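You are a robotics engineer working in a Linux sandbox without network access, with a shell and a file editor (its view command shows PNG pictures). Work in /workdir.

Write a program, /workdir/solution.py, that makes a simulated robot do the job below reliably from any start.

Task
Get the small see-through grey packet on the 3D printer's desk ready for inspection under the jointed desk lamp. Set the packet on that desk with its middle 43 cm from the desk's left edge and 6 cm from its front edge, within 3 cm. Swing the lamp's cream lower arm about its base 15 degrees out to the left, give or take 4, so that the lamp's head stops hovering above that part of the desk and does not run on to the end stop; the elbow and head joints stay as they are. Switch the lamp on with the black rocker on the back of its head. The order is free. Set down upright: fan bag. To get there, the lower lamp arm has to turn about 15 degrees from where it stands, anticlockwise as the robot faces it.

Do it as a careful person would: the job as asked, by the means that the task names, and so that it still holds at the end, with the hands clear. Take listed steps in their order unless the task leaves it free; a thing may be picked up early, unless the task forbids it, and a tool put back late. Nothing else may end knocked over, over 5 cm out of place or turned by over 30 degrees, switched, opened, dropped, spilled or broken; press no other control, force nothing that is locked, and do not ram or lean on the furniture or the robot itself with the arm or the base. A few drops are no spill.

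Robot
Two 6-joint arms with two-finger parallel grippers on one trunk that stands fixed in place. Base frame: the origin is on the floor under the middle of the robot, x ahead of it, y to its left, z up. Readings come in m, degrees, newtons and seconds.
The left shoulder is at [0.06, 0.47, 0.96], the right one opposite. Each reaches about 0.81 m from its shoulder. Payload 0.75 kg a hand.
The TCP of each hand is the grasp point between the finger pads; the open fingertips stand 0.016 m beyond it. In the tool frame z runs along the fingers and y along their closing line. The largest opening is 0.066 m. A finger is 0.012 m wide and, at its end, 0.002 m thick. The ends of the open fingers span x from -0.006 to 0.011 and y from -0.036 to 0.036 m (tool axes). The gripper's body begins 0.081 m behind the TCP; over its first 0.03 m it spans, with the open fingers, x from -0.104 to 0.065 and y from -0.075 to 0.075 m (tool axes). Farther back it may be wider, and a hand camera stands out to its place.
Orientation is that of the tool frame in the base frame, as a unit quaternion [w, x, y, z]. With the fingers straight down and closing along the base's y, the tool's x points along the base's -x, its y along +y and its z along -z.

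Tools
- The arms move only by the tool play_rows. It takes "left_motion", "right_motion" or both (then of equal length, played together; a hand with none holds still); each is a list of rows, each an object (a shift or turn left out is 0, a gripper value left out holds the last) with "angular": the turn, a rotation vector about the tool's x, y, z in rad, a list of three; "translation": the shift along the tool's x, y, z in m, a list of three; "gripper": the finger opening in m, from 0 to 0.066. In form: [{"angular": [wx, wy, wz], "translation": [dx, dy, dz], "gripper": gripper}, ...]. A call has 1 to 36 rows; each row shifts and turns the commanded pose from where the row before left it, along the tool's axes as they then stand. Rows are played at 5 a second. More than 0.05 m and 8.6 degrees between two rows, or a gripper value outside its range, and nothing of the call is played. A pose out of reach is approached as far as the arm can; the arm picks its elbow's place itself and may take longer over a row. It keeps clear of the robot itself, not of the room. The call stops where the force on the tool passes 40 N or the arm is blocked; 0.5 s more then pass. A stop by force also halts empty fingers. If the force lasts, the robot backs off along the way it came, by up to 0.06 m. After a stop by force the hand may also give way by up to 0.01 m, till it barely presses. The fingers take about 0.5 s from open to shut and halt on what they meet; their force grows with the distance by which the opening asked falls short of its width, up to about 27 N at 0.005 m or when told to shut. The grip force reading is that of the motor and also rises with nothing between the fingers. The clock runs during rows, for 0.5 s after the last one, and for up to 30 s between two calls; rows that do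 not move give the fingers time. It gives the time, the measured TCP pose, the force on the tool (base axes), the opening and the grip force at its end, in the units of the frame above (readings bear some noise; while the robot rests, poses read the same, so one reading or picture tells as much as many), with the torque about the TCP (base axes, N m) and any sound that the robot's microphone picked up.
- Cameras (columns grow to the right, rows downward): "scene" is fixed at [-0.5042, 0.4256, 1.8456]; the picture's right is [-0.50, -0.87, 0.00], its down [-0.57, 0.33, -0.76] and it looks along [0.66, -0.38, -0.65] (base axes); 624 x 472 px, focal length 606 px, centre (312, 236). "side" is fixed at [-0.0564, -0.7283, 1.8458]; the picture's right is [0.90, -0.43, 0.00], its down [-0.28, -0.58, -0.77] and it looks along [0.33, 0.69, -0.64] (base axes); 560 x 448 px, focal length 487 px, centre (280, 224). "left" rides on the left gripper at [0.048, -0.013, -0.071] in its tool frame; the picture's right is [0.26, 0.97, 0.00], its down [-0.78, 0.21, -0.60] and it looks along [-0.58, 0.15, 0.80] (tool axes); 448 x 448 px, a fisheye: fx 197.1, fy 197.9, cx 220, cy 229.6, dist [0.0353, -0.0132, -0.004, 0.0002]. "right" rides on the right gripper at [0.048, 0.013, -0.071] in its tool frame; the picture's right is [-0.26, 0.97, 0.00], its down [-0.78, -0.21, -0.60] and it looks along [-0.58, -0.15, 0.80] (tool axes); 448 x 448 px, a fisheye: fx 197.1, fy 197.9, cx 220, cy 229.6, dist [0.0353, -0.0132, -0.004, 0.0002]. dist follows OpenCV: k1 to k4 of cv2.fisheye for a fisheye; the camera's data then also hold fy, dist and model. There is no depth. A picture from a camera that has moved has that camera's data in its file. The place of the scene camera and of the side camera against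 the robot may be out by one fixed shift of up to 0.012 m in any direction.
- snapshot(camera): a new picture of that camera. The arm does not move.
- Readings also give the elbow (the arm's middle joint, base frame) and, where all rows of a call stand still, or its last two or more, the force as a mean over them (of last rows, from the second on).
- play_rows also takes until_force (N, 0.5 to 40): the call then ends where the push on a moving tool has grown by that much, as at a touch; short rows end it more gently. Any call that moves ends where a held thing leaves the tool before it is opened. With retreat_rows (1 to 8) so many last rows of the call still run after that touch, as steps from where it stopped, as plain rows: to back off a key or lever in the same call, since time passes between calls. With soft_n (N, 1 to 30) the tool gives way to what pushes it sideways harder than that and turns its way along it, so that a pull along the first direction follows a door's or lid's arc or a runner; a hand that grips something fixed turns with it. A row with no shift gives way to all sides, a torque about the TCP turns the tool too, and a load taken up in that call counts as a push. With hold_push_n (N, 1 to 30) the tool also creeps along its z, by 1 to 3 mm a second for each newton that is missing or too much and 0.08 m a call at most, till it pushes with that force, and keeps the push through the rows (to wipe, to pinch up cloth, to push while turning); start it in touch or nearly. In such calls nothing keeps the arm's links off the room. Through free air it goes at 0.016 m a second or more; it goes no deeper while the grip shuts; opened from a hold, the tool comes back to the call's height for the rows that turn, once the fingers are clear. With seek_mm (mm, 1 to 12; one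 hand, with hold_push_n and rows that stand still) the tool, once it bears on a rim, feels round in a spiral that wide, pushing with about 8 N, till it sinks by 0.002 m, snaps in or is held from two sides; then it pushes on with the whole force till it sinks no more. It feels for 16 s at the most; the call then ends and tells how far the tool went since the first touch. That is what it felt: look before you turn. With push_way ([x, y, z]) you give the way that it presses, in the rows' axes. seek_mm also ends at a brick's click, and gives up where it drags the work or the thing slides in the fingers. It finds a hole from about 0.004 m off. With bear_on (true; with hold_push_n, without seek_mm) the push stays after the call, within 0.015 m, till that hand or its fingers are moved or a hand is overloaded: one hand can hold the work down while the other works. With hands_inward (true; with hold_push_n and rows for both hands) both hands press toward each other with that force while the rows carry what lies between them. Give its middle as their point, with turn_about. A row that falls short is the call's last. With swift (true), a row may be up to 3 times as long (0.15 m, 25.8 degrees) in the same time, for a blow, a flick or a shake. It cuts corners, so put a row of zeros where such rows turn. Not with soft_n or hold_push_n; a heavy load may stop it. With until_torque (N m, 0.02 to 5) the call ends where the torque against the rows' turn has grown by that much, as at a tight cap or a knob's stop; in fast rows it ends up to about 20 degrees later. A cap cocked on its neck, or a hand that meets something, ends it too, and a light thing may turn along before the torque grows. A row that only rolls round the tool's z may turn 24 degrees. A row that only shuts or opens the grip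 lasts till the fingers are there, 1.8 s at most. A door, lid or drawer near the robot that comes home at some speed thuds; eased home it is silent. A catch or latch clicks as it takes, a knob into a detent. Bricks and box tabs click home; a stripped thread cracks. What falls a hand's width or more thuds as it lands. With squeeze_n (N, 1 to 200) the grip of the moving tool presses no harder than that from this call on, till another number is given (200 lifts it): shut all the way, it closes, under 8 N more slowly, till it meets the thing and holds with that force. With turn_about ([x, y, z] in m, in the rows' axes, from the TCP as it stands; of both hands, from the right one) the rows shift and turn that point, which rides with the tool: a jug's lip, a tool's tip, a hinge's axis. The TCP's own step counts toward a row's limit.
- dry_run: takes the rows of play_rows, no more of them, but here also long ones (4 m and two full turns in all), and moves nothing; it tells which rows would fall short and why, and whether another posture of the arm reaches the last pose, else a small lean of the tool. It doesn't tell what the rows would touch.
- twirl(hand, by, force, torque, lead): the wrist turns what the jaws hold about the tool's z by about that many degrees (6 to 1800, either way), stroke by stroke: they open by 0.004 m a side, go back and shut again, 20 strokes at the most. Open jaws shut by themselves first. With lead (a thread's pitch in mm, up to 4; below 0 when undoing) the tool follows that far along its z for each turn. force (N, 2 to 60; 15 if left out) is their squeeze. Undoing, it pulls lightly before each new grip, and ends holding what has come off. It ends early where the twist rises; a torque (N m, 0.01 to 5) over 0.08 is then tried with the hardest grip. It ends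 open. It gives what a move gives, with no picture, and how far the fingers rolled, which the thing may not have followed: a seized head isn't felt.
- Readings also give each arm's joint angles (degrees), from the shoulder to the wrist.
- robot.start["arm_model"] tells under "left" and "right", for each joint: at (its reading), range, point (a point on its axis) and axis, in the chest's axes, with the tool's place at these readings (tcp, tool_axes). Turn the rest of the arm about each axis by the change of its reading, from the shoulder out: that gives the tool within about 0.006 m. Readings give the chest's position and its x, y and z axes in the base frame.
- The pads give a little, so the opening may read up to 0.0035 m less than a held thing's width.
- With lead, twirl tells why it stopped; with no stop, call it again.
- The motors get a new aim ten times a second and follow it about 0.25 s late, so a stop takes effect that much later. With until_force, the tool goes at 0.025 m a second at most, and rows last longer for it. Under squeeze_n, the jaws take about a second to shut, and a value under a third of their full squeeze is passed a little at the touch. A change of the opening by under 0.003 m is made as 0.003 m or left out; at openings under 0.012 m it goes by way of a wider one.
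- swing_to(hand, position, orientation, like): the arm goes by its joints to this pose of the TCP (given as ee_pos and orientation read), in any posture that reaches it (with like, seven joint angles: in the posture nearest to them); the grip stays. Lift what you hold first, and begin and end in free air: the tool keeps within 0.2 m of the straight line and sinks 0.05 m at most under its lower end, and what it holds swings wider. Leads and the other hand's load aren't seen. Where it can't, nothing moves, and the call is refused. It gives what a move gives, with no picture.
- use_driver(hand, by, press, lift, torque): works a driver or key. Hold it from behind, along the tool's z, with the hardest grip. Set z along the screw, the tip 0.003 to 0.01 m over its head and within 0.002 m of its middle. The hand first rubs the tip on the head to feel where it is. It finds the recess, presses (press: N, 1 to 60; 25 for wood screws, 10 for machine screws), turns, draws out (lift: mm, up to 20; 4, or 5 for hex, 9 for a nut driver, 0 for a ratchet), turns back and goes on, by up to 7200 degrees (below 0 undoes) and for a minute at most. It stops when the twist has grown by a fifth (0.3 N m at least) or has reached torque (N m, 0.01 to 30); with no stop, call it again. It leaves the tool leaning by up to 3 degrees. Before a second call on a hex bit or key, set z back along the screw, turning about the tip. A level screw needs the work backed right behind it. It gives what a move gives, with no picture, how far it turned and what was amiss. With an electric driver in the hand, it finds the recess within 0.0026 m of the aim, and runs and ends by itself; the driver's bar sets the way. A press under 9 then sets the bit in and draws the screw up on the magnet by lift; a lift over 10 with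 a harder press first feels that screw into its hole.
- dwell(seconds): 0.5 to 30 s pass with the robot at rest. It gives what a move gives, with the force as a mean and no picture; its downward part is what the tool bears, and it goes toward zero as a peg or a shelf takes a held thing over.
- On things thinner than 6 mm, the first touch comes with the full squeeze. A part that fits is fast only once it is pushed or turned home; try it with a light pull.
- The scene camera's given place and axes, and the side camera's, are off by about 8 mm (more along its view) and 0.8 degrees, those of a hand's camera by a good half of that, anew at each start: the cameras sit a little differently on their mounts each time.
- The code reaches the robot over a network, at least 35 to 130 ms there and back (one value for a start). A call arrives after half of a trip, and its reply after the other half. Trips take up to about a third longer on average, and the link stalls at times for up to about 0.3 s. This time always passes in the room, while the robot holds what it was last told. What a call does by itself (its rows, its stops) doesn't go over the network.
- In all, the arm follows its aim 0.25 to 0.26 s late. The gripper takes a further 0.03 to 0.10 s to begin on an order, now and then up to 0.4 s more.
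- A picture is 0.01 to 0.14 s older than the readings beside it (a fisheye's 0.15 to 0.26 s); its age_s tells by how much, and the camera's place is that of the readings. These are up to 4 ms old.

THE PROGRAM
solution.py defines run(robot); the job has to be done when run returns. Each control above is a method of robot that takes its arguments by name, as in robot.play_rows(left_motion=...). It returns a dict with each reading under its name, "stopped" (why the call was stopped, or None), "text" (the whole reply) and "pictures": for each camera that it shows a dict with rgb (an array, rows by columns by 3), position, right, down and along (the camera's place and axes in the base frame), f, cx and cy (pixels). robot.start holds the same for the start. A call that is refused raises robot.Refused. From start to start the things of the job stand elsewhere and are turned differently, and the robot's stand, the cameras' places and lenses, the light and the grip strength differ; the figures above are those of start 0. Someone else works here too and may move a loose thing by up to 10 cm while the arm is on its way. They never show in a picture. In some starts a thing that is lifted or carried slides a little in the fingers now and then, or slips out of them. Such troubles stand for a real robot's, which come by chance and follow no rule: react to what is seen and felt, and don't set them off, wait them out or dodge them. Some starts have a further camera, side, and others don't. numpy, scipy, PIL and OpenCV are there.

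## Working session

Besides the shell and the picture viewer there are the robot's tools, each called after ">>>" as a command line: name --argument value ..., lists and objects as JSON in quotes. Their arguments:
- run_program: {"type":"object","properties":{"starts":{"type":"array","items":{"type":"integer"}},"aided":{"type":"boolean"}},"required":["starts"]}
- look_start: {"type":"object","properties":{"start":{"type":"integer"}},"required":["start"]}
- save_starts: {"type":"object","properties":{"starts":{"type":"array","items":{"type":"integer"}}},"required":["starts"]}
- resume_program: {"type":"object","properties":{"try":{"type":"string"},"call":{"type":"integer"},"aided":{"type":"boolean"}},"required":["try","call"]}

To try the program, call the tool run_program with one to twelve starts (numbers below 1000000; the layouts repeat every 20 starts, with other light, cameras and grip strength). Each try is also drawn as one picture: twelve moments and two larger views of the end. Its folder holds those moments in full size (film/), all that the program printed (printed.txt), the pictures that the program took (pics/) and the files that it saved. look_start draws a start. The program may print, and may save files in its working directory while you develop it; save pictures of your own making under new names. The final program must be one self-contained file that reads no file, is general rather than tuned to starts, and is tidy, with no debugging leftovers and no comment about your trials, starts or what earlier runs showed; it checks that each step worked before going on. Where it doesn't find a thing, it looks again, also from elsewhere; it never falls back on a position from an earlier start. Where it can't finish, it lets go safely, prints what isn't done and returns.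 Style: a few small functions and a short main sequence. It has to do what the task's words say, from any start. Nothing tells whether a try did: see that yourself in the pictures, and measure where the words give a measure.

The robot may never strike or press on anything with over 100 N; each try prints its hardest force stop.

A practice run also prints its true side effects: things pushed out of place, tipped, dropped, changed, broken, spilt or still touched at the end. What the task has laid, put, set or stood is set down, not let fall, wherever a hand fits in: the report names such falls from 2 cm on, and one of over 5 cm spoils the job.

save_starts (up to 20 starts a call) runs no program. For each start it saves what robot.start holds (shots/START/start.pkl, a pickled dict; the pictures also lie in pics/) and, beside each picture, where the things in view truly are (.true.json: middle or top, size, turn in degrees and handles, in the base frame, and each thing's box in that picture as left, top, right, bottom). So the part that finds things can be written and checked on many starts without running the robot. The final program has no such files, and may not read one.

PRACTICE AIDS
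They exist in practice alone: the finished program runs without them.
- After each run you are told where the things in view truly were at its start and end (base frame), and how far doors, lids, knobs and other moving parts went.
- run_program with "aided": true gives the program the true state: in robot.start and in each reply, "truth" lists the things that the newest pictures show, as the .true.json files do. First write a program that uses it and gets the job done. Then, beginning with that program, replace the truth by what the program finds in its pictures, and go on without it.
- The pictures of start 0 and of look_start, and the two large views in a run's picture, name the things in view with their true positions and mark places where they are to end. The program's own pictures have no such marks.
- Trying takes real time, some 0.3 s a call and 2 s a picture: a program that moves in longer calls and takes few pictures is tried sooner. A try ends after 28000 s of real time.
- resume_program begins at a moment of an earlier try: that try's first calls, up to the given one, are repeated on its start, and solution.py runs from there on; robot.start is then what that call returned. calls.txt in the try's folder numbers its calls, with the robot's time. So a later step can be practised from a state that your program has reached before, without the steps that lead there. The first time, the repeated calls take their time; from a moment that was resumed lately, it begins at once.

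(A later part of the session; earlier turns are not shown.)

>>> run_program --starts '[0,10,17,11]' --aided true

```text
start 0: the program ran to its end; ended at 97 s after 72 calls; force stops 0; side effects: none; picture: runs/005_start0/film.png
truly, at the start (base frame, m): fan bag middle [0.335, 0.298, 0.773], turned 141.0 degrees; printer desk top [0.313, 0.15, 0.75], turned -90.0 degrees; lower lamp arm middle [0.297, -0.214, 0.962], turned to 8.0 degrees (shut -12.0, open 25.0); desk lamp switch middle [0.195, 0.098, 1.267], turned to -12.0 degrees (shut -12.0, open 12.0); left belt knob middle [0.346, 0.335, 1.247], turned to 180.0 degrees (shut 0.0, open 270.0); printer power switch middle [0.475, 0.393, 1.152], turned to 12.0 degrees (shut -12.0, open 12.0); mounted spool middle [0.575, 0.47, 1.097], turned to -0.0 degrees (shut 0.0, open 360.0); blue filament middle [0.584, 0.423, 1.148]; remote control middle [0.575, 0.606, 1.194], turned -90.0 degrees; upper lamp arm middle [0.297, -0.124, 1.165], turned to -8.0 degrees (shut -10.0, open 40.0); red screwdriver middle [0.365, -0.48, 0.747], turned -90.0 degrees; long red screwdriver middle [0.412, -0.48, 0.734], turned -60.0 degrees; right belt knob middle [0.347, -0.11, 1.247], turned to 180.0 degrees (shut 0.0, open 270.0); desk lamp head middle [0.257, 0.093, 1.228], turned to -0.0 degrees (shut -35.0, open 35.0); joystick module middle [0.34, 0.454, 0.779], turned -118.0 degrees; grey screwdriver middle [0.413, -0.524, 0.732], turned -30.0 degrees
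truly, at the end (base frame, m): fan bag middle [0.315, 0.224, 0.773], turned 141.0 degrees; printer desk top [0.313, 0.15, 0.75], turned -90.0 degrees; lower lamp arm middle [0.297, -0.17, 0.979], turned to -6.9 degrees (shut -12.0, open 25.0); desk lamp switch middle [0.196, 0.211, 1.187], turned to 11.8 degrees (shut -12.0, open 12.0); upper lamp arm middle [0.297, -0.031, 1.149], turned to -8.8 degrees (shut -10.0, open 40.0); lamp flex middle [0.299, -0.016, 1.005]; right belt knob middle [0.347, -0.11, 1.247], turned to 180.0 degrees (shut 0.0, open 270.0); left belt knob middle [0.346, 0.335, 1.247], turned to 180.0 degrees (shut 0.0, open 270.0); desk lamp head middle [0.257, 0.195, 1.151], turned to -0.5 degrees (shut -35.0, open 35.0); printer power switch middle [0.475, 0.393, 1.152], turned to 12.0 degrees (shut -12.0, open 12.0); white print crumb middle [0.258, -0.084, 0.751], turned -55.0 degrees; tweezers leg middle [0.29, 0.355, 0.755], turned to 4.2 degrees (shut 0.0, open 4.0); joystick module middle [0.34, 0.454, 0.779], turned -118.0 degrees; steel tweezers middle [0.297, 0.361, 0.751], turned -141.0 degrees; teal battery pack middle [0.282, -0.055, 0.756], turned -86.0 degrees; mounted spool middle [0.575, 0.47, 1.097], turned to -0.0 degrees (shut 0.0, open 360.0)
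truly, parts that move: lower lamp arm turns from -12 (shut) to 25 (open) degrees: 8 at the start, -6.9 to 8 on the way, -6.9 at the end; desk lamp switch turns from -12 (shut) to 12 (open) degrees: -12 at the start, -12 to 11.8 on the way, 11.8 at the end; left belt knob turns from 0 (shut) to 270 (open) degrees: 180 at the start, 180 to 180 on the way, 180 at the end; printer power switch turns from -12 (shut) to 12 (open) degrees: 12 at the start, 12 to 12 on the way, 12 at the end; mounted spool turns from 0 (shut) to 360 (open) degrees: -0 at the start, -0 to -0 on the way, -0 at the end; upper lamp arm turns from -10 (shut) to 40 (open) degrees: -8 at the start, -8.8 to -8 on the way, -8.8 at the end; right belt knob turns from 0 (shut) to 270 (open) degrees: 180 at the start, 180 to 180 on the way, 180 at the end; desk lamp head turns from -35 (shut) to 35 (open) degrees: -0 at the start, -0.5 to -0 on the way, -0.5 at the end
ft 15
      skew [ 3.1  4.3 -1.9] tcp [0.1056 0.2314 1.253 ]
   # rocker [0.2039 0.1997 1.1884] 0.9284
 56 l to [0.143 0.213 1.238] err [-3.8 -5.1 -1.9] rot 0.7 q [110 -20  92 -59 107 101] F [-4. -9.  9.] w 0.066 t 78.6  
 57 snap left 16
      skew [ 2.9  4.4 -1.6] tcp [0.1388 0.2081 1.2361]
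   # rocker [0.2007 0.1989 1.1909] 0.8816
 58 l to [0.155 0.209 1.228] err [ 0.6 -0.2  0.3] rot 0.4 q [107 -21  95 -59 103 100] F [-5. -9.  9.] w 0.066 t 80.1  
 59 snap left 17
      skew [ 2.7  4.3 -1.3] tcp [0.1553 0.2089 1.2286]
   # rocker [0.2013 0.1991 1.1918] 0.8338
 60 l grip (0,) 0.0 21.1 [0.1554 0.2091 1.2284]  
 61 snap left 18
      skew [ 2.7  4.3 -1.2] tcp [0.1554 0.2092 1.2284]
 62 l to [0.169 0.208 1.225] err [0.6 0.4 0.2] rot 0.5 q [103 -22  96 -57  99  98] F [ -4. -10.  10.] w 0.0 t 84.0  
 63 l to [0.178 0.206 1.218] err [-0.6 -0.9 -0.8] rot 0.5 q [101 -22  98 -57  97  98] F [ -4. -10.   8.] w 0.0 t 85.5  
 64 l to [0.185 0.204 1.212] err [0.3 1.  1.8] rot 0.3 q [ 99 -23  99 -57  95  98] F [-7. -8.  9.] w 0.0 t 86.9  ['heard: click']
      TRUTH lower lamp arm [[0.297, -0.128, 0.802], -6.9]; desk lamp switch [[0.197, 0.21, 1.19], 10.6]; upper lamp arm [-8.3]
 65 snap left 19
      TRUTH desk lamp switch [[0.197, 0.21, 1.19], 10.7]
      skew [ 1.9  4.4 -1.3] tcp [0.1857 0.2052 1.2136]
 66 l to [0.203 0.201 1.198] err [-16.8   4.9  11.8] rot 1.5 q [ 99 -23 100 -56  94  98] F [ 3.  4. -5.] w 0.0 t 88.5 stopped in row 4 (left hand): the force on the tool changed by as much as was asked; the commanded pose now lies on the row's line, as far along as the tool got ["stopped in row 4 (left hand): the force on the tool changed by as much as was asked; the commanded pose now lies on the row's line, as far along as the tool got"]
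      TRUTH desk lamp switch [[0.197, 0.211, 1.186], 11.7]; desk lamp head [-0.5]; upper lamp arm [-8.8]
 67 snap left 20
      TRUTH desk lamp switch [[0.197, 0.211, 1.186], 11.8]
      skew [ 1.9  4.5 -1.3] tcp [0.1862 0.2056 1.2096]
 68 l to [0.155 0.209 1.229] err [0.5 2.2 1.3] rot 0.3 q [107 -21  95 -59 103  99] F [  5.   8. -10.] w 0.0 t 90.5  
 69 l grip (0.066,) 0.066 0.0 [0.1553 0.2109 1.2305]  
 70 snap left 21
      skew [ 2.5  4.5 -1.5] tcp [0.1554 0.2106 1.2306]
   # light 46.6447 86.9265
 71 l to [0.117 0.217 1.26 ] err [0.9 0.1 0.5] rot 0.2 q [116 -18  86 -62 114  99] F [  6.   7. -12.] w 0.066 t 93.7  
 72 l to [0.17 0.47 1.1 ] err [-2.  -2.6  1.2] rot 1.0 q [-11 -63 126   7  93  -7] F [-6.  1.  3.] w 0.066 t 97.4

start 10: the program ran to its end; ended at 99 s after 68 calls; force stops 3, the hardest at 40 N; side effects: none; picture: runs/005_start10/film.png
truly, at the start (base frame, m): fan bag middle [0.27, 0.278, 0.773], turned 106.0 degrees; printer desk top [0.313, 0.15, 0.75], turned -90.0 degrees; lower lamp arm middle [0.297, -0.214, 0.962], turned to 8.0 degrees (shut -12.0, open 25.0); desk lamp switch middle [0.195, 0.098, 1.267], turned to -12.0 degrees (shut -12.0, open 12.0); left belt knob middle [0.346, 0.335, 1.247], turned to 180.0 degrees (shut 0.0, open 270.0); printer power switch middle [0.475, 0.393, 1.152], turned to 12.0 degrees (shut -12.0, open 12.0); mounted spool middle [0.575, 0.47, 1.097], turned to -0.0 degrees (shut 0.0, open 360.0); blue filament middle [0.584, 0.423, 1.148]; remote control middle [0.575, 0.606, 1.194], turned -90.0 degrees; printer menu dial middle [0.599, 0.475, 1.303], turned to 0.0 degrees (shut 0.0, open 300.0); upper lamp arm middle [0.297, -0.124, 1.165], turned to -8.0 degrees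 (shut -10.0, open 40.0); red screwdriver middle [0.365, -0.48, 0.747], turned -90.0 degrees; right belt knob middle [0.347, -0.11, 1.247], turned to 180.0 degrees (shut 0.0, open 270.0); long red screwdriver middle [0.412, -0.48, 0.734], turned -60.0 degrees; joystick module middle [0.34, 0.454, 0.779], turned -118.0 degrees; desk lamp head middle [0.257, 0.093, 1.228], turned to -0.0 degrees (shut -35.0, open 35.0)
truly, at the end (base frame, m): fan bag middle [0.312, 0.223, 0.773], turned 101.0 degrees; printer desk top [0.313, 0.15, 0.75], turned -90.0 degrees; lower lamp arm middle [0.297, -0.154, 0.982], turned to -12.0 degrees (shut -12.0, open 25.0); desk lamp switch middle [0.195, 0.244, 1.159], turned to -12.0 degrees (shut -12.0, open 12.0); upper lamp arm middle [0.297, 0.0, 1.141], turned to -8.3 degrees (shut -10.0, open 40.0); right belt knob middle [0.347, -0.11, 1.247], turned to 180.0 degrees (shut 0.0, open 270.0); lamp flex middle [0.3, 0.003, 0.997]; desk lamp head middle [0.257, 0.225, 1.124], turned to -0.5 degrees (shut -35.0, open 35.0); left belt knob middle [0.346, 0.335, 1.247], turned to 180.0 degrees (shut 0.0, open 270.0); printer power switch middle [0.475, 0.393, 1.152], turned to 12.0 degrees (shut -12.0, open 12.0); joystick module middle [0.34, 0.454, 0.779], turned -118.0 degrees; tweezers leg middle [0.29, 0.355, 0.755], turned to 4.2 degrees (shut 0.0, open 4.0); white print crumb middle [0.258, -0.084, 0.751], turned -55.0 degrees; steel tweezers middle [0.297, 0.361, 0.751], turned -141.0 degrees; teal battery pack middle [0.282, -0.055, 0.756], turned -86.0 degrees; blank plastic card middle [0.331, 0.556, 0.75], turned -116.0 degrees
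truly, parts that move: lower lamp arm turns from -12 (shut) to 25 (open) degrees: 8 at the start, -12 to 8.1 on the way, -12 at the end; desk lamp switch turns from -12 (shut) to 12 (open) degrees: -12 at the start, -12 to -12 on the way, -12 at the end; left belt knob turns from 0 (shut) to 270 (open) degrees: 180 at the start, 180 to 180 on the way, 180 at the end; printer power switch turns from -12 (shut) to 12 (open) degrees: 12 at the start, 12 to 12 on the way, 12 at the end; mounted spool turns from 0 (shut) to 360 (open) degrees: -0 at the start, -0 to -0 on the way, -0 at the end; printer menu dial turns from 0 (shut) to 300 (open) degrees: 0 at the start, 0 to 0 on the way, 0 at the end; upper lamp arm turns from -10 (shut) to 40 (open) degrees: -8 at the start, -8.3 to -8 on the way, -8.3 at the end; right belt knob turns from 0 (shut) to 270 (open) degrees: 180 at the start, 180 to 180 on the way, 180 at the end
 1.027] err [  1.3 -10.1  -3.9] rot 2.5 q [ 82   0 124 -78  72 122] F [ -4. -35.  -8.] w 0.0259 t 87.9  ['stops so far: 2, the hardest at 40 N']
      TRUTH lower lamp arm [[0.297, -0.128, 0.802], -12.0]; desk lamp switch [[0.197, 0.243, 1.158], -12.0]
 61 r to [ 0.291 -0.133  1.029] err [  1.7 -33.1  -6.2] rot 6.1 q [ 82   0 123 -77  72 121] F [-2.  6.  3.] w 0.0261 t 88.9 stopped in row 3 (right hand): the force on the tool passed its limit at 40 N (the readings are from after the stop); the commanded pose is now the measured one ['stops so far: 3, the hardest at 40 N', 'stopped in row 3 (right hand): the force on the tool passed its limit at 40 N (the readings are from after the stop); the commanded pose is now the measured one']
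      TRUTH desk lamp head [-0.5]
Looking again: stopped in row 3 (right hand): the force on the tool passed its limit at 40 N (the readings are from after the stop); the commanded pose is now the measured one
 62 r grip (0.066,) 0.0661 0.0 [ 0.2933 -0.1651  1.0229]  ['stops so far: 3, the hardest at 40 N']
      TRUTH upper lamp arm [-8.3]
 63 r to [ 0.26  -0.165  1.036] err [ 1.1 -0.5 -6. ] rot 0.9 q [ 88  -1 124 -74  77 120] F [ 2.  4. -6.] w 0.0661 t 91.8  ['stops so far: 3, the hardest at 40 N']
 64 r to [ 0.181 -0.165  1.065] err [-1.6 -2.   0.5] rot 0.7 q [103  -3 119 -67  92 118] F [  3.  -0. -10.] w 0.0661 t 93.9  ['stops so far: 3, the hardest at 40 N']
 65 r to [ 0.175 -0.315  1.12 ] err [-2.1 -1.  -1.3] rot 1.2 q [ 99 -51 128 -43  88  67] F [ -1.   2. -10.] w 0.0661 t 96.1  ['stops so far: 3, the hardest at 40 N']
 66 snap right 17
      skew [ 2.5  1.5 -2.2] tcp [ 0.1729 -0.3174  1.117 ]
   # stripe [ 0.295 -0.119  0.802] 8.5 0.9202 0.5541
 67 r to [ 0.165 -0.125  1.12 ] err [ 2.1 -2.4  2.5] rot 0.4 q [ 96  -2  92 -46  94  91] F [  2. -14.  -9.] w 0.0661 t 98.7  ['stops so far: 3, the hardest at 40 N']
 68 snap right 18
      skew [ 2.7  0.6 -2.5] tcp [ 0.1673 -0.1278  1.1238]
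   # stripe [ 0.295 -0.129  0.802] 8.0 1.0627 0.8616
   # lamp [ 0.2861 -0.1265  0.802 ] [ 0.2878 -0.1576  1.02  ] 8.1276
Traceback (most recent call last):
  File "solution.py", line 422, in run
    try: _run(_Rec(robot))
         ~~~~^^^^^^^^^^^^^
  File "solution.py", line 380, in run
    pivot, lean = swing_lamp(right, corner)
                  ~~~~~~~~~~^^^^^^^^^^^^^^^
  File "solution.py", line 345, in swing_lamp
    raise Failed(f"it stands {lean - wanted:.0f} degrees from its aim")
<run_path>.Failed: it stands 8 degrees from its aim

start 17: the program ran to its end; ended at 102 s after 67 calls; force stops 3, the hardest at 56 N; side effects: none; picture: runs/005_start17/film.png
truly, at the start (base frame, m): fan bag middle [0.289, 0.347, 0.773], turned 50.0 degrees; printer desk top [0.313, 0.2, 0.75], turned -90.0 degrees; lower lamp arm middle [0.297, -0.164, 0.962], turned to 8.0 degrees (shut -12.0, open 25.0); desk lamp switch middle [0.195, 0.148, 1.267], turned to -12.0 degrees (shut -12.0, open 12.0); left belt knob middle [0.346, 0.385, 1.247], turned to 180.0 degrees (shut 0.0, open 270.0); printer power switch middle [0.475, 0.443, 1.152], turned to 12.0 degrees (shut -12.0, open 12.0); blue filament middle [0.584, 0.473, 1.148]; mounted spool middle [0.575, 0.52, 1.097], turned to -0.0 degrees (shut 0.0, open 360.0); remote control middle [0.575, 0.656, 1.194], turned -90.0 degrees; desk lamp head middle [0.257, 0.143, 1.228], turned to -0.0 degrees (shut -35.0, open 35.0); printer menu dial middle [0.599, 0.525, 1.303], turned to 0.0 degrees (shut 0.0, open 300.0); red screwdriver middle [0.365, -0.43, 0.747], turned -90.0 degrees; long red screwdriver middle [0.412, -0.43, 0.734], turned -60.0 degrees; grey screwdriver middle [0.413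, -0.474, 0.732], turned -30.0 degrees; joystick module middle [0.34, 0.504, 0.779], turned -118.0 degrees; upper lamp arm middle [0.297, -0.074, 1.165], turned to -8.0 degrees (shut -10.0, open 40.0)
truly, at the end (base frame, m): fan bag middle [0.302, 0.26, 0.773], turned 25.0 degrees; printer desk top [0.313, 0.2, 0.75], turned -90.0 degrees; lower lamp arm middle [0.297, -0.166, 0.961], turned to 8.5 degrees (shut -12.0, open 25.0); desk lamp switch middle [0.195, 0.144, 1.268], turned to -12.0 degrees (shut -12.0, open 12.0); upper lamp arm middle [0.297, -0.077, 1.165], turned to -8.1 degrees (shut -10.0, open 40.0); lamp flex middle [0.298, -0.026, 1.031]; right belt knob middle [0.347, -0.06, 1.247], turned to 180.0 degrees (shut 0.0, open 270.0); left belt knob middle [0.346, 0.385, 1.247], turned to 180.0 degrees (shut 0.0, open 270.0); desk lamp head middle [0.257, 0.14, 1.229], turned to -0.3 degrees (shut -35.0, open 35.0); printer power switch middle [0.475, 0.443, 1.152], turned to 12.0 degrees (shut -12.0, open 12.0); tweezers leg middle [0.29, 0.405, 0.755], turned to 4.2 degrees (shut 0.0, open 4.0); steel tweezers middle [0.297, 0.411, 0.751], turned -141.0 degrees; white print crumb middle [0.258, -0.034, 0.751], turned -55.0 degrees; teal battery pack middle [0.282, -0.005, 0.756], turned -86.0 degrees; joystick module middle [0.34, 0.504, 0.779], turned -118.0 degrees; mounted spool middle [0.575, 0.52, 1.097], turned to -0.0 degrees (shut 0.0, open 360.0)
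truly, parts that move: lower lamp arm turns from -12 (shut) to 25 (open) degrees: 8 at the start, 8 to 8.5 on the way, 8.5 at the end; desk lamp switch turns from -12 (shut) to 12 (open) degrees: -12 at the start, -12 to -12 on the way, -12 at the end; left belt knob turns from 0 (shut) to 270 (open) degrees: 180 at the start, 180 to 180 on the way, 180 at the end; printer power switch turns from -12 (shut) to 12 (open) degrees: 12 at the start, 12 to 12 on the way, 12 at the end; mounted spool turns from 0 (shut) to 360 (open) degrees: -0 at the start, -0 to -0 on the way, -0 at the end; desk lamp head turns from -35 (shut) to 35 (open) degrees: -0 at the start, -0.3 to -0 on the way, -0.3 at the end; printer menu dial turns from 0 (shut) to 300 (open) degrees: 0 at the start, 0 to 0 on the way, 0 at the end; upper lamp arm turns from -10 (shut) to 40 (open) degrees: -8 at the start, -8.1 to -8 on the way, -8.1 at the end
 90] F [  3. -15.  -8.] w 0.0659 t 88.7  ['stops so far: 2, the hardest at 56 N']
 59 snap right 16
      skew [-0.8 -3.  -2.2] tcp [ 0.1759 -0.0873  1.121 ]
   # stripe [ 0.305 -0.099  0.802] 0.0 0.7209 0.7068
   # lamp [ 0.195  -0.0862  0.802 ] [ 0.5521 -0.1277  1.02  ] 10.7826
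 60 r to [ 0.457 -0.143  1.064] err [-150.7   49.5   10.2] rot 12.9 q [ 76   1 103 -58  61 101] F [-1. -5. -5.] w 0.0659 t 91.8 stopped in row 11 (right hand): the force on the tool passed its limit at 40 N (the readings are from after the stop); the commanded pose is now the measured one ['stops so far: 3, the hardest at 56 N', 'stopped in row 11 (right hand): the force on the tool passed its limit at 40 N (the readings are from after the stop); the commanded pose is now the measured one']
      TRUTH desk lamp head [-0.3]
Looking again: stopped in row 11 (right hand): the force on the tool passed its limit at 40 N (the readings are from after the stop); the commanded pose is now the measured one
 61 r grip (0.066,) 0.0659 0.1 [ 0.3058 -0.0936  1.0738]  ['stops so far: 3, the hardest at 56 N']
 62 r to [ 0.276 -0.098  1.093] err [ 0.3  0.5 -6.3] rot 0.8 q [ 81  -1 103 -57  67 101] F [ 1.  3. -7.] w 0.0659 t 94.6  ['stops so far: 3, the hardest at 56 N']
 63 r to [ 0.205 -0.109  1.137] err [-0.7 -0.3  0.4] rot 0.8 q [ 93  -5  99 -56  81 101] F [ 1.  1. -6.] w 0.0659 t 96.8  ['stops so far: 3, the hardest at 56 N']
 64 r to [ 0.185 -0.275  1.12 ] err [-3.  -1.   3.9] rot 1.9 q [ 89 -45 125 -37  76  65] F [-4.  8.  8.] w 0.0659 t 99.0  ['stops so far: 3, the hardest at 56 N']
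 65 snap right 17
      skew [-1.1 -2.1 -2.4] tcp [ 0.1818 -0.2765  1.1224]
   # stripe [ 0.305 -0.065  0.802] 29.0 1.1654 0.8655
 66 r to [ 0.175 -0.085  1.12 ] err [ 3.1 -3.4  0.4] rot 0.4 q [ 93   3  85 -43  90  90] F [  1. -16.  -8.] w 0.0659 t 101.7  ['stops so far: 3, the hardest at 56 N']
 67 snap right 18
      skew [-0.9 -2.9 -2.3] tcp [ 0.1784 -0.0881  1.1216]
   # stripe [ 0.305 -0.077  0.802] 33.5 0.6922 0.6913
   # lamp [ 0.2957 -0.0671  0.802 ] [ 0.2775 -0.1922  1.02  ] 29.8331
Traceback (most recent call last):
  File "solution.py", line 422, in run
    try: _run(_Rec(robot))
         ~~~~^^^^^^^^^^^^^
  File "solution.py", line 380, in run
    pivot, lean = swing_lamp(right, corner)
                  ~~~~~~~~~~^^^^^^^^^^^^^^^
  File "solution.py", line 345, in swing_lamp
    raise Failed(f"it stands {lean - wanted:.0f} degrees from its aim")
<run_path>.Failed: it stands 35 degrees from its aim

start 11: the program ran to its end; ended at 119 s after 89 calls; force stops 0; side effects: none; picture: runs/005_start11/film.png
truly, at the start (base frame, m): fan bag middle [0.381, 0.342, 0.773], turned 98.0 degrees; printer desk top [0.363, 0.2, 0.75], turned -90.0 degrees; lower lamp arm middle [0.347, -0.164, 0.962], turned to 8.0 degrees (shut -12.0, open 25.0); desk lamp switch middle [0.245, 0.148, 1.267], turned to -12.0 degrees (shut -12.0, open 12.0); left belt knob middle [0.396, 0.385, 1.247], turned to 180.0 degrees (shut 0.0, open 270.0); printer power switch middle [0.525, 0.443, 1.152], turned to 12.0 degrees (shut -12.0, open 12.0); blue filament middle [0.634, 0.473, 1.148]; desk lamp head middle [0.307, 0.143, 1.228], turned to -0.0 degrees (shut -35.0, open 35.0); mounted spool middle [0.625, 0.52, 1.097], turned to -0.0 degrees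 (shut 0.0, open 360.0); remote control middle [0.625, 0.656, 1.194], turned -90.0 degrees; printer menu dial middle [0.649, 0.525, 1.303], turned to 0.0 degrees (shut 0.0, open 300.0); red screwdriver middle [0.415, -0.43, 0.747], turned -90.0 degrees; long red screwdriver middle [0.462, -0.43, 0.734], turned -60.0 degrees; upper lamp arm middle [0.347, -0.074, 1.165], turned to -8.0 degrees (shut -10.0, open 40.0); joystick module middle [0.39, 0.504, 0.779], turned -118.0 degrees; grey screwdriver middle [0.463, -0.474, 0.732], turned -30.0 degrees
truly, at the end (base frame, m): fan bag middle [0.356, 0.262, 0.773], turned 99.0 degrees; printer desk top [0.363, 0.2, 0.75], turned -90.0 degrees; lower lamp arm middle [0.347, -0.119, 0.979], turned to -7.1 degrees (shut -12.0, open 25.0); desk lamp switch middle [0.246, 0.262, 1.186], turned to 12.0 degrees (shut -12.0, open 12.0); upper lamp arm middle [0.347, 0.021, 1.149], turned to -8.8 degrees (shut -10.0, open 40.0); right belt knob middle [0.397, -0.06, 1.247], turned to 180.0 degrees (shut 0.0, open 270.0); lamp flex middle [0.349, 0.035, 1.005]; desk lamp head middle [0.307, 0.247, 1.149], turned to -0.5 degrees (shut -35.0, open 35.0); left belt knob middle [0.396, 0.385, 1.247], turned to 180.0 degrees (shut 0.0, open 270.0); tweezers leg middle [0.34, 0.405, 0.755], turned to 4.2 degrees (shut 0.0, open 4.0); steel tweezers middle [0.347, 0.411, 0.751], turned -141.0 degrees; white print crumb middle [0.308, -0.034, 0.751], turned -55.0 degrees; teal battery pack middle [0.332, -0.005, 0.756], turned -86.0 degrees; joystick module middle [0.39, 0.504, 0.779], turned -118.0 degrees; blank plastic card middle [0.381, 0.606, 0.75], turned -116.0 degrees
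truly, parts that move: lower lamp arm turns from -12 (shut) to 25 (open) degrees: 8 at the start, -7.1 to 8 on the way, -7.1 at the end; desk lamp switch turns from -12 (shut) to 12 (open) degrees: -12 at the start, -12 to 12 on the way, 12 at the end; left belt knob turns from 0 (shut) to 270 (open) degrees: 180 at the start, 180 to 180 on the way, 180 at the end; printer power switch turns from -12 (shut) to 12 (open) degrees: 12 at the start, 12 to 12 on the way, 12 at the end; desk lamp head turns from -35 (shut) to 35 (open) degrees: -0 at the start, -0.5 to -0 on the way, -0.5 at the end; mounted spool turns from 0 (shut) to 360 (open) degrees: -0 at the start, -0 to -0 on the way, -0 at the end; printer menu dial turns from 0 (shut) to 300 (open) degrees: 0 at the start, 0 to 0 on the way, 0 at the end; upper lamp arm turns from -10 (shut) to 40 (open) degrees: -8 at the start, -8.8 to -8 on the way, -8.8 at the end
1.256] err [ 1.1  0.5 -0.7] rot 0.4 q [107 -30  94 -56 111  96] F [  5.   6. -11.] w 0.0657 t 97.2  
 72 snap left 22
      skew [ 3.  -0.9 -5.1] tcp [0.1653 0.2719 1.255 ]
   # rocker [0.2511 0.2545 1.1838] 0.8737
 73 l to [0.19  0.267 1.234] err [-2.8 -4.1  1.8] rot 0.3 q [ 99 -30  99 -53 104  95] F [-4. -8.  9.] w 0.0657 t 99.2  
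 74 snap left 23
      skew [ 2.9 -0.8 -5.1] tcp [0.187  0.2628 1.2354]
   # rocker [0.2492 0.2544 1.1845] 0.8466
 75 l to [0.203 0.264 1.222] err [-1.1 -0.1 -0.7] rot 0.5 q [ 94 -32 103 -52  98  94] F [-4. -8. 10.] w 0.0657 t 100.8  
 76 snap left 24
      skew [ 2.9 -0.9 -5. ] tcp [0.2022 0.2638 1.2214]
   # rocker [0.2495 0.2545 1.1849] 0.8252
 77 l grip (0,) 0.0 25.8 [0.2024 0.2645 1.2205]  
 78 snap left 25
      skew [ 2.9 -1.  -5. ] tcp [0.2024 0.2646 1.2206]
 79 l to [0.22  0.264 1.223] err [ 1.2 -0.3 -1.1] rot 0.5 q [ 88 -32 102 -50  94  90] F [-2. -3. -0.] w 0.0 t 105.1  
 80 l to [0.229 0.262 1.215] err [ 1.2 -0.9  1.5] rot 0.5 q [ 85 -32 104 -49  91  90] F [ -2. -10.   8.] w 0.0 t 106.7  
 81 l to [0.236 0.261 1.209] err [ 0.2 -0.5  0.5] rot 0.2 q [ 83 -32 105 -48  89  89] F [-2. -9.  9.] w 0.0 t 108.1  
 82 snap left 26
      skew [ 2.6 -1.2 -5.1] tcp [0.2366 0.2599 1.2102]
 83 l to [0.254 0.257 1.195] err [-11.5   2.6   8.6] rot 1.1 q [ 81 -32 106 -47  86  88] F [ 0. -1.  2.] w 0.0 t 110.4 stopped in row 8 (left hand): the force on the tool changed by as much as was asked; the commanded pose now lies on the row's line, as far along as the tool got ['heard: click', "stopped in row 8 (left hand): the force on the tool changed by as much as was asked; the commanded pose now lies on the row's line, as far along as the tool got"]
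      TRUTH desk lamp switch [[0.247, 0.262, 1.185], 7.0]; desk lamp head [-0.5]; upper lamp arm [-8.8]
 84 snap left 27
      TRUTH desk lamp switch [[0.247, 0.262, 1.185], 7.1]
      skew [ 2.6 -1.2 -5.1] tcp [0.2425 0.2596 1.2038]
 85 l to [0.204 0.264 1.222] err [1.4 2.9 0.8] rot 0.2 q [ 93 -32 102 -51  98  93] F [  4.   7. -10.] w 0.0 t 112.6  
      TRUTH desk lamp switch [[0.247, 0.262, 1.184], 12.0]
 86 l grip (0.066,) 0.0657 0.0 [0.2049 0.2662 1.2233]  
 87 snap left 28
      skew [ 2.9 -0.8 -5. ] tcp [0.2049 0.2663 1.2229]
   # light 44.848 89.2406
 88 l to [0.165 0.272 1.254] err [0.1 2.1 2. ] rot 0.2 q [107 -30  94 -56 111  96] F [  5.   5. -11.] w 0.0657 t 115.9  
 89 l to [0.17 0.47 1.1 ] err [-1.4 -6.  -0.3] rot 0.7 q [ -4 -60 126   3  96   3] F [-1. -2.  7.] w 0.0657 t 118.8
```

```bash
cd /workdir; cat core.py
```

```text
"""Sets the packet on the printer's desk, swings the desk lamp over it and switches the lamp on."""
import cv2
import numpy as np
from scipy.spatial.transform import Rotation

X, Y, Z = np.eye(3)
DESK_Z = 0.75
FREE_DEPTH = 0.125                      # bare wood between the desk's front edge and the printer
PACKET_RADIUS = 0.023
GOAL = np.array([0.06, -0.43, 0])   # from the desk's front left corner
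SWING = 15.0
PIVOT_HEIGHT = 0.052                    # the lamp's base joint above the desk
BAR_GRIP = np.array([0.008, -0.007, 0.23])  # middle of the lower arm's two bars, in that arm's axes
ROCKER = np.array([-0.103, 0.423, 0.297])       # the rocker, in the lower arm's axes
OPEN = 0.066
GRASP_HEIGHT = 0.022
OVERVIEW = np.array([0.22, 0.47, 1.10])
FINGER_LENGTH = 0.016
LEFT_FINGERS = [[(0, 165), (170, 160), (160, 215), (95, 448), (0, 448)],
                [(270, 192), (448, 235), (448, 448), (295, 448)]]


class Failed(Exception):
    """A step could not be finished."""


def unit(vectors):
    return vectors / np.linalg.norm(vectors, axis=-1, keepdims=True)


def grid(*ranges):
    return np.stack(np.meshgrid(*ranges, indexing="ij"), -1)


def turn(axis, degrees):
    return Rotation.from_rotvec(np.multiply.outer(degrees, axis), degrees=True).as_matrix()


def pointing(tilt, heading=0):
    """Tool axes with the fingers tilted from straight down toward a heading, closing sideways."""
    return turn(Z, heading) @ turn(Y, 180 - tilt)


DISC = turn(X, -29) @ pointing(57)


class View:
    """A hand camera's fisheye picture, with the camera's axes levelled on the room's edges."""

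    def __init__(self, picture):
        self.rgb = picture["rgb"].astype(np.float32)
        self.position = np.array(picture["position"])
        self.axes = np.array([picture[key] for key in ("right", "down", "along")])
        self.focal = np.array([picture["f"], picture["fy"]])
        self.centre = np.array([picture["cx"], picture["cy"]])
        self.dist = np.append(picture["dist"][::-1], 1.0)
        self.skew = self.find_skew()
        self.axes = self.axes @ self.skew.T

    def rays(self, pixels):
        flat = (pixels - self.centre) / self.focal
        angle = bent = np.linalg.norm(flat, axis=-1, keepdims=True)
        for _ in range(8):
            angle = bent / np.polyval(self.dist, angle ** 2)
        return np.concatenate([unit(flat) * np.sin(angle), np.cos(angle)], -1) @ self.axes

    def sample(self, image, points):
        """The image's values where these points of the room show; NaN outside the lens."""
        local = (points - self.position) @ self.axes.T
        off_axis = np.linalg.norm(local[..., :2], axis=-1, keepdims=True) + 1e-9
        angle = np.arctan2(off_axis, local[..., 2:])
        bent = angle * np.polyval(self.dist, angle ** 2)
        pixels = (self.centre + self.focal * bent * local[..., :2] / off_axis).astype(np.float32)
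        values = cv2.remap(image, pixels.reshape(len(pixels), -1, 2), None, cv2.INTER_LINEAR)
        return np.where(bent[..., 0] * self.focal[0] < 215, values.reshape(points.shape[:-1]), np.nan)

    def find_skew(self):
        """The turn that sets most straight edges in the picture parallel to the room's axes."""
        grey = (255 * (self.rgb.mean(2) / 255) ** 0.6).astype(np.uint8)
        grey = cv2.resize(grey, None, fx=2, fy=2, interpolation=cv2.INTER_CUBIC)
        ends = cv2.createLineSegmentDetector().detect(grey)[0].reshape(-1, 2, 2) / 2 - 0.25
        length = np.linalg.norm(ends[:, 0] - ends[:, 1], axis=1)
        inside = (np.linalg.norm(ends - self.centre, axis=2) < 212) & (ends[..., 1] < 395)
        keep = (length > 10) & inside.all(1)
        rays, length = self.rays(ends[keep]), length[keep]
        normals = unit(np.cross(rays[:, 0], rays[:, 1]))
        guesses = Rotation.from_rotvec(grid(*[range(-9, 10)] * 3).reshape(-1, 3), degrees=True).as_matrix()
        misses = np.abs(guesses @ normals.T).min(1)
        skew = guesses[(np.exp(-(misses / 0.018) ** 2) @ length).argmax()]
        spread = np.hypot(0.003, 0.3 / length)
        for _ in range(10):
            turned = normals @ skew.T
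            axis = np.eye(3)[np.abs(turned).argmin(1)]
            miss = (turned * axis).sum(1)
            weight = 1 / spread / (1 + (miss / spread / 2) ** 2)
            step = np.linalg.lstsq(np.cross(turned, axis) * weight[:, None], -miss * weight, rcond=None)[0]
            skew = Rotation.from_rotvec(step).as_matrix() @ skew
        return skew


class Hand:
    """One arm. Its poses are the readings, turned about its camera by the skew last seen."""

    def __init__(self, robot, side):
        self.robot, self.side, self.reply = robot, side, robot.start
        self.skew = np.eye(3)
        position, axes = self.reading()
        self.camera = (robot.start["pictures"][side]["position"] - position) @ axes

    def read(self, name):
        return self.reply[f"{self.side}_{name}"]

    def reading(self):
        return np.array(self.read("ee_pos")), Rotation.from_quat(np.roll(self.read("orientation"), -1)).as_matrix()

    def pose(self):
        position, axes = self.reading()
        return position + (axes - self.skew @ axes) @ self.camera, self.skew @ axes

    def play(self, rows, **options):
        try:
            self.reply = self.robot.play_rows(**{f"{self.side}_motion": rows}, **options)
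        except self.robot.Refused as refusal:
            raise Failed(f"a move was refused: {refusal}")
        if self.reply["stopped"] and "until_force" not in options:
            raise Failed(self.reply["stopped"])

    def move(self, position, axes, step=0.03, **options):
        """Goes straight from the measured pose to this one, so each move makes up for the lag of the last."""
        start, start_axes = self.reading()
        end_axes = self.skew.T @ axes
        shift = position + (axes - end_axes) @ self.camera - start
        swing = Rotation.from_matrix(start_axes.T @ end_axes).as_rotvec()
        count = int(min(33, max(np.linalg.norm(shift) / step, np.linalg.norm(swing) / 0.12))) + 1
        rows = [{"angular": list(swing / count),
                 "translation": list(shift / count @ start_axes @ Rotation.from_rotvec(swing * k / count).as_matrix())}
                for k in range(count)]
        self.play(rows + [{"translation": [0, 0, 0]}] * 2, **options)

    def grip(self, opening, force=200):
        self.play([{"gripper": opening}] * 3, squeeze_n=force)
        return self.read("gripper_width")

    def look(self):
        view = View(self.robot.snapshot(camera=self.side)["pictures"][self.side])
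        self.skew = view.skew
        return view


def find_corner(view):
    """The desk's front left corner, where its red wood ends in both directions, or None."""
    cell = 0.002
    ground = grid(np.arange(0.1, 0.6, cell), np.arange(0.1, 1.0, cell), [DESK_Z])[:, :, 0]
    wood = np.nan_to_num(view.sample(view.rgb[..., 0] - view.rgb[..., 2], ground))

    def mean(x0, x1, y0, y1):
        return np.roll(cv2.blur(wood, (y1 - y0, x1 - x0), anchor=(0, 0)), (-x0, -y0), (0, 1))

    front = mean(0, 5, -120, 0) - mean(-5, 0, -120, 0)
    left = mean(0, 40, -5, 0) - mean(0, 40, 0, 5)
    score = np.sqrt(front.clip(0) * left.clip(0)) / np.percentile(wood, 90)
    best = np.unravel_index(score.argmax(), score.shape)
    note("corner", ground[best] - [cell / 2, cell / 2, 0], score[best])
    return ground[best] - [cell / 2, cell / 2, 0] if score[best] > 0.3 else None


def find_packet(view, corner):
    """The middle of the round grey thing with bare wood all about it, or None."""
    red = cv2.GaussianBlur(np.log((view.rgb[..., 0] + 4) / (view.rgb[..., 2] + 4)), (0, 0), 1)
    cv2.fillPoly(red, [np.array(finger) for finger in LEFT_FINGERS], np.nan)
    places = corner + grid(np.arange(0, FREE_DEPTH - 0.012, 0.002), -np.arange(0.21, 0.62, 0.002), [0]).reshape(-1, 3)
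    spokes = turn(Z, np.arange(0, 360, 22.5))[:, :, 0]
    away = unit((places - view.position) * [1, 1, 0]) @ spokes.T
    spokes = spokes + 0.65 * away[..., None] * Z       # the outline runs from the near foot up to the far shoulder
    radii = np.array([7, 12, 16, 19, 21, 26, 30, 34]) / 1000
    points = (places + 0.65 * PACKET_RADIUS * Z)[:, None, None] + radii[:, None, None] * spokes[:, None]
    values = view.sample(red, points)
    rays = points - view.position
    depth = view.position[0] - corner[0] + rays[..., 0] * (DESK_Z - view.position[2]) / rays[..., 2]
    over_wood = np.isfinite(values) & (depth > 0) & (depth < FREE_DEPTH)
    grey = np.nan_to_num(np.clip((np.median(values[over_wood]) - values - 0.1) / 0.3, 0, 1), nan=1)
    inner = radii < PACKET_RADIUS
    score = (2 * (grey - 1) + over_wood)[:, inner].mean((1, 2)) - (grey * over_wood)[:, ~inner].mean((1, 2))
    note("packet", places[score.argmax()], score.max(), score[np.linalg.norm(places - places[score.argmax()], axis=1) > 0.03].max())
    return places[score.argmax()] if score.max() > 0.2 else None


def find_stripe(view, corner):
    """Normal of the plane through the camera and the cream bar over the desk's right end, or None."""
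    light = cv2.GaussianBlur(np.log(view.rgb.min(2) + 10), (0, 0), 0.7)
    feet = corner + grid([0.05], np.arange(-0.9, -0.65, 0.002), [PIVOT_HEIGHT]).reshape(-1, 3)
    frames = turn(X, np.arange(0, 45, 0.5))[:, None]
    lines = feet[:, None, None] + frames[..., 2] * np.linspace(0.05, 0.29, 17)[:, None]
    right, right_in, left_in, left = (view.sample(light, lines + offset * frames[..., 1])
                                      for offset in (-0.009, -0.0025, 0.0025, 0.009))
    score = np.nan_to_num(np.minimum(right_in - right, 0.6) + np.minimum(left_in - left, 0.6)).mean(2)
    foot, frame = np.unravel_index(score.argmax(), score.shape)
    s2 = score.copy(); s2[max(0, foot - 8):foot + 9, max(0, frame - 8):frame + 9] = 0; note("stripe", feet[foot], frame / 2, score.max(), s2.max())
    return unit(np.cross(feet[foot] - view.position, frames[frame, 0, :, 2])) if score.max() > 0.6 else None


def rocker_pattern():
    """The dark rocker and the nine slots round it, at 0.5 mm a pixel, and the part of it to compare."""
    down, right = np.moveaxis(grid(*[np.arange(-20, 20.5, 0.5)] * 2), -1, 0)
    radius, angle = np.hypot(down, right), np.degrees(np.arctan2(down, right))
    slots = (radius * np.radians(np.abs((angle + 20) % 40 - 20)) < 0.9) & (radius > 9) & (radius < 17)
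    past_rim = np.maximum(np.abs(right) - 6.5, np.abs(down) - 11)
    pattern = cv2.GaussianBlur(np.float32(slots | (past_rim < 0)), (0, 0), 1.2)
    return pattern, np.float32((radius < 20) & (past_rim > -1.5))


def find_rocker(view, guess, disc, reach):
    """The middle of that pattern near the guess, or None; its size tells how far off it is."""
    pattern, mask = rocker_pattern()
    dark = -np.log(view.rgb.mean(2) + 10)
    steps = np.arange(-reach - 0.02, reach + 0.02, 0.0005)
    plane = grid(steps, -steps) @ disc[:, :2].T
    best, rocker = 0.0, None
    for depth in np.arange(-0.03, 0.03, 0.002):
        points = guess + depth * unit(guess - view.position) + plane
        image = np.nan_to_num(view.sample(dark, points))
        image -= cv2.dilate(cv2.erode(cv2.GaussianBlur(image, (0, 0), 1.5), np.ones((31, 31))), np.ones((31, 31)))
        fit = np.nan_to_num(cv2.matchTemplate(image, pattern, cv2.TM_CCOEFF_NORMED, mask=mask), posinf=0)
        _, score, _, (column, row) = cv2.minMaxLoc(fit)
        if score > best:
            best, rocker = score, points[row + len(mask) // 2, column + len(mask) // 2]
    note("rocker", rocker, best)
    return rocker if best > 0.5 else None


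def withdraw(hand, distance=0.1):
    """Lets go and backs away along the fingers."""
    hand.grip(OPEN)
    position, axes = hand.pose()
    for part in (0.3, 1):
        hand.move(position - part * distance * axes[:, 2], axes, 0.015)


def survey_desk(hand):
    """The desk's corner and the packet's foot from one picture; either is None if it shows nowhere."""
    for position in (OVERVIEW, OVERVIEW + [0, -0.07, -0.05], OVERVIEW + [0.03, 0.03, -0.08]):
        hand.move(position, pointing(20))
        view = hand.look()
        corner = find_corner(view)
        packet = None if corner is None else find_packet(view, corner)
        if packet is not None:
            break
    return corner, packet


def hover(hand, corner, y):
    hand.move(np.array([corner[0] + 0.01, y, DESK_Z + 0.19]), pointing(20, 12))


def pick_packet(hand, corner, packet):
    """Closes in on the packet, looking anew at each stage, and grips it."""
    tilt = np.clip(450 * (packet[0] - corner[0]), 15, 42)    # keeps the wrist off the printer's frame
    axes = pointing(tilt, 12)
    hover(hand, corner, packet[1])
    find_packet(hand.look(), corner)
    for distance in (0.10, 0.06, 0.04):
        hand.move(packet + GRASP_HEIGHT * Z - distance * axes[:, 2], axes, 0.02)
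        seen = find_packet(hand.look(), corner)
        if seen is None or np.linalg.norm(seen - packet) > 0.025:
            raise Failed("the packet is no longer where it was")
        packet = seen
    for distance in (0.02, 0):
        hand.move(packet + GRASP_HEIGHT * Z - distance * axes[:, 2], axes, 0.01)
    hand.look()
    if hand.grip(0, 12) < 0.03:
        raise Failed("the fingers did not get hold of the packet")


def carry_packet(hand, goal):
    """Carries the packet just clear of the desk and lowers it at the goal."""
    start, axes = hand.pose()
    end, lift = np.append(goal[:2], start[2]), 0.012 * Z
    for point in (start + lift, start + lift, (start + end) / 2 + lift, end + lift, end + lift / 3, end):
        hand.move(point, axes, 0.008)
        if hand.read("gripper_width") < 0.028:
            raise Failed("the packet is slipping")


def place_packet(hand):
    placed = False
    for tries_left in range(6, -1, -1):
        corner, packet = survey_desk(hand)
        if packet is None:
            raise Failed("it was not found")
        note("off goal", (packet - corner - GOAL) * 1000)
        if placed and np.linalg.norm(packet - corner - GOAL) < 0.02:
            return corner
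        if not tries_left:
            raise Failed("it is not at its place")
        try:
            pick_packet(hand, corner, packet)
            carry_packet(hand, corner + GOAL)
            placed = True
        except Failed as trouble:
            print(f"Looking again: {trouble}")
        withdraw(hand)
        hover(hand, corner, hand.pose()[0][1])


def survey_lamp(hand, corner):
    """The lamp's base joint and its lower arm's lean to the right, from two views of the bar."""
    normals, offsets = [], []
    for place, heading in (([-0.07, -0.97, 0.37], 25), ([-0.08, -0.78, 0.37], 0)):
        hand.move(corner + place, pointing(45, heading))
        view = hand.look()
        normals.append(find_stripe(view, corner))
        offsets.append(normals[-1] @ view.position)
    foot, top = (np.linalg.solve(normals + [Z], offsets + [DESK_Z + h]) for h in (PIVOT_HEIGHT, 0.27))
    lean = np.degrees(np.arctan2(foot[1] - top[1], top[2] - foot[2]))
    note("lamp", foot, top, lean)
    return np.append(top[0], foot[1:]), lean


def turn_arm(hand, pivot, lean, degrees):
    """Grips the lamp's lower arm and leads it round its base joint, to the left."""
    axes = turn(X, lean) @ pointing(70)
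    for distance in (0.11, 0.06, 0.03, 0):
        hand.move(pivot + turn(X, lean) @ BAR_GRIP - distance * axes[:, 2], axes, 0.02)
        hand.look()
    if not 0.015 < hand.grip(0, 15) < 0.04:
        raise Failed("the fingers did not get hold of the lamp's arm")
    position, axes = hand.pose()
    for part in (0.2, 0.4, 0.6, 0.8, 1, 1):
        swing = turn(X, -part * degrees)
        hand.move(pivot + swing @ (position - pivot), swing @ axes, 0.005)


def swing_lamp(hand, corner):
    pivot, lean = survey_lamp(hand, corner)
    wanted = lean - SWING
    for _ in range(3):
        try:
            turn_arm(hand, pivot, lean, lean - wanted)
        except Failed as trouble:
            print(f"Looking again: {trouble}")
        withdraw(hand, 0.12)
        pivot, lean = survey_lamp(hand, corner)
        if abs(lean - wanted) < 2:
            return pivot, lean
    raise Failed(f"it stands {lean - wanted:.0f} degrees from its aim")


def switch_on(hand, pivot, lean):
    rocker = pivot + turn(X, lean) @ ROCKER
    disc = turn(X, lean) @ DISC
    axes = disc @ turn(Y, 7)
    note("rocker guess", rocker)
    for up, left in ((6, 0), (11, 0), (6, 6), (6, -6), (1, 0)):
        for distance, reach in ((0.11, 0.05), (0.08, 0.02), (0.06, 0.02)):
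            hand.move(rocker - distance * axes[:, 2], axes)
            before = hand.look()
            rocker = find_rocker(before, rocker, disc, reach)
        hand.grip(0)
        hand.look()
        touch = rocker + disc @ [-up, left, 0] / 1000 - FINGER_LENGTH * axes[:, 2]
        for distance in (0.03, 0.018, 0.009):
            hand.move(touch - distance * axes[:, 2], axes, 0.005)
        hand.look()
        hand.move(touch + 0.014 * axes[:, 2], axes, 0.002, until_force=7)
        hand.look()
        hand.move(rocker - 0.06 * axes[:, 2], axes, 0.01)
        hand.grip(OPEN)
        after = hand.look()
        note("light", before.rgb.mean(), after.rgb.mean())
        if after.rgb.mean() > 1.2 * before.rgb.mean():
            break
    hand.move(rocker - 0.11 * axes[:, 2], axes)
    hand.move(OVERVIEW - 0.05 * X, pointing(20))


def run(robot):
    left, right = Hand(robot, "left"), Hand(robot, "right")
    corner = place_packet(left)
    left.move(OVERVIEW - 0.05 * X, pointing(20))
    pivot, lean = swing_lamp(right, corner)
    switch_on(left, pivot, lean)
```

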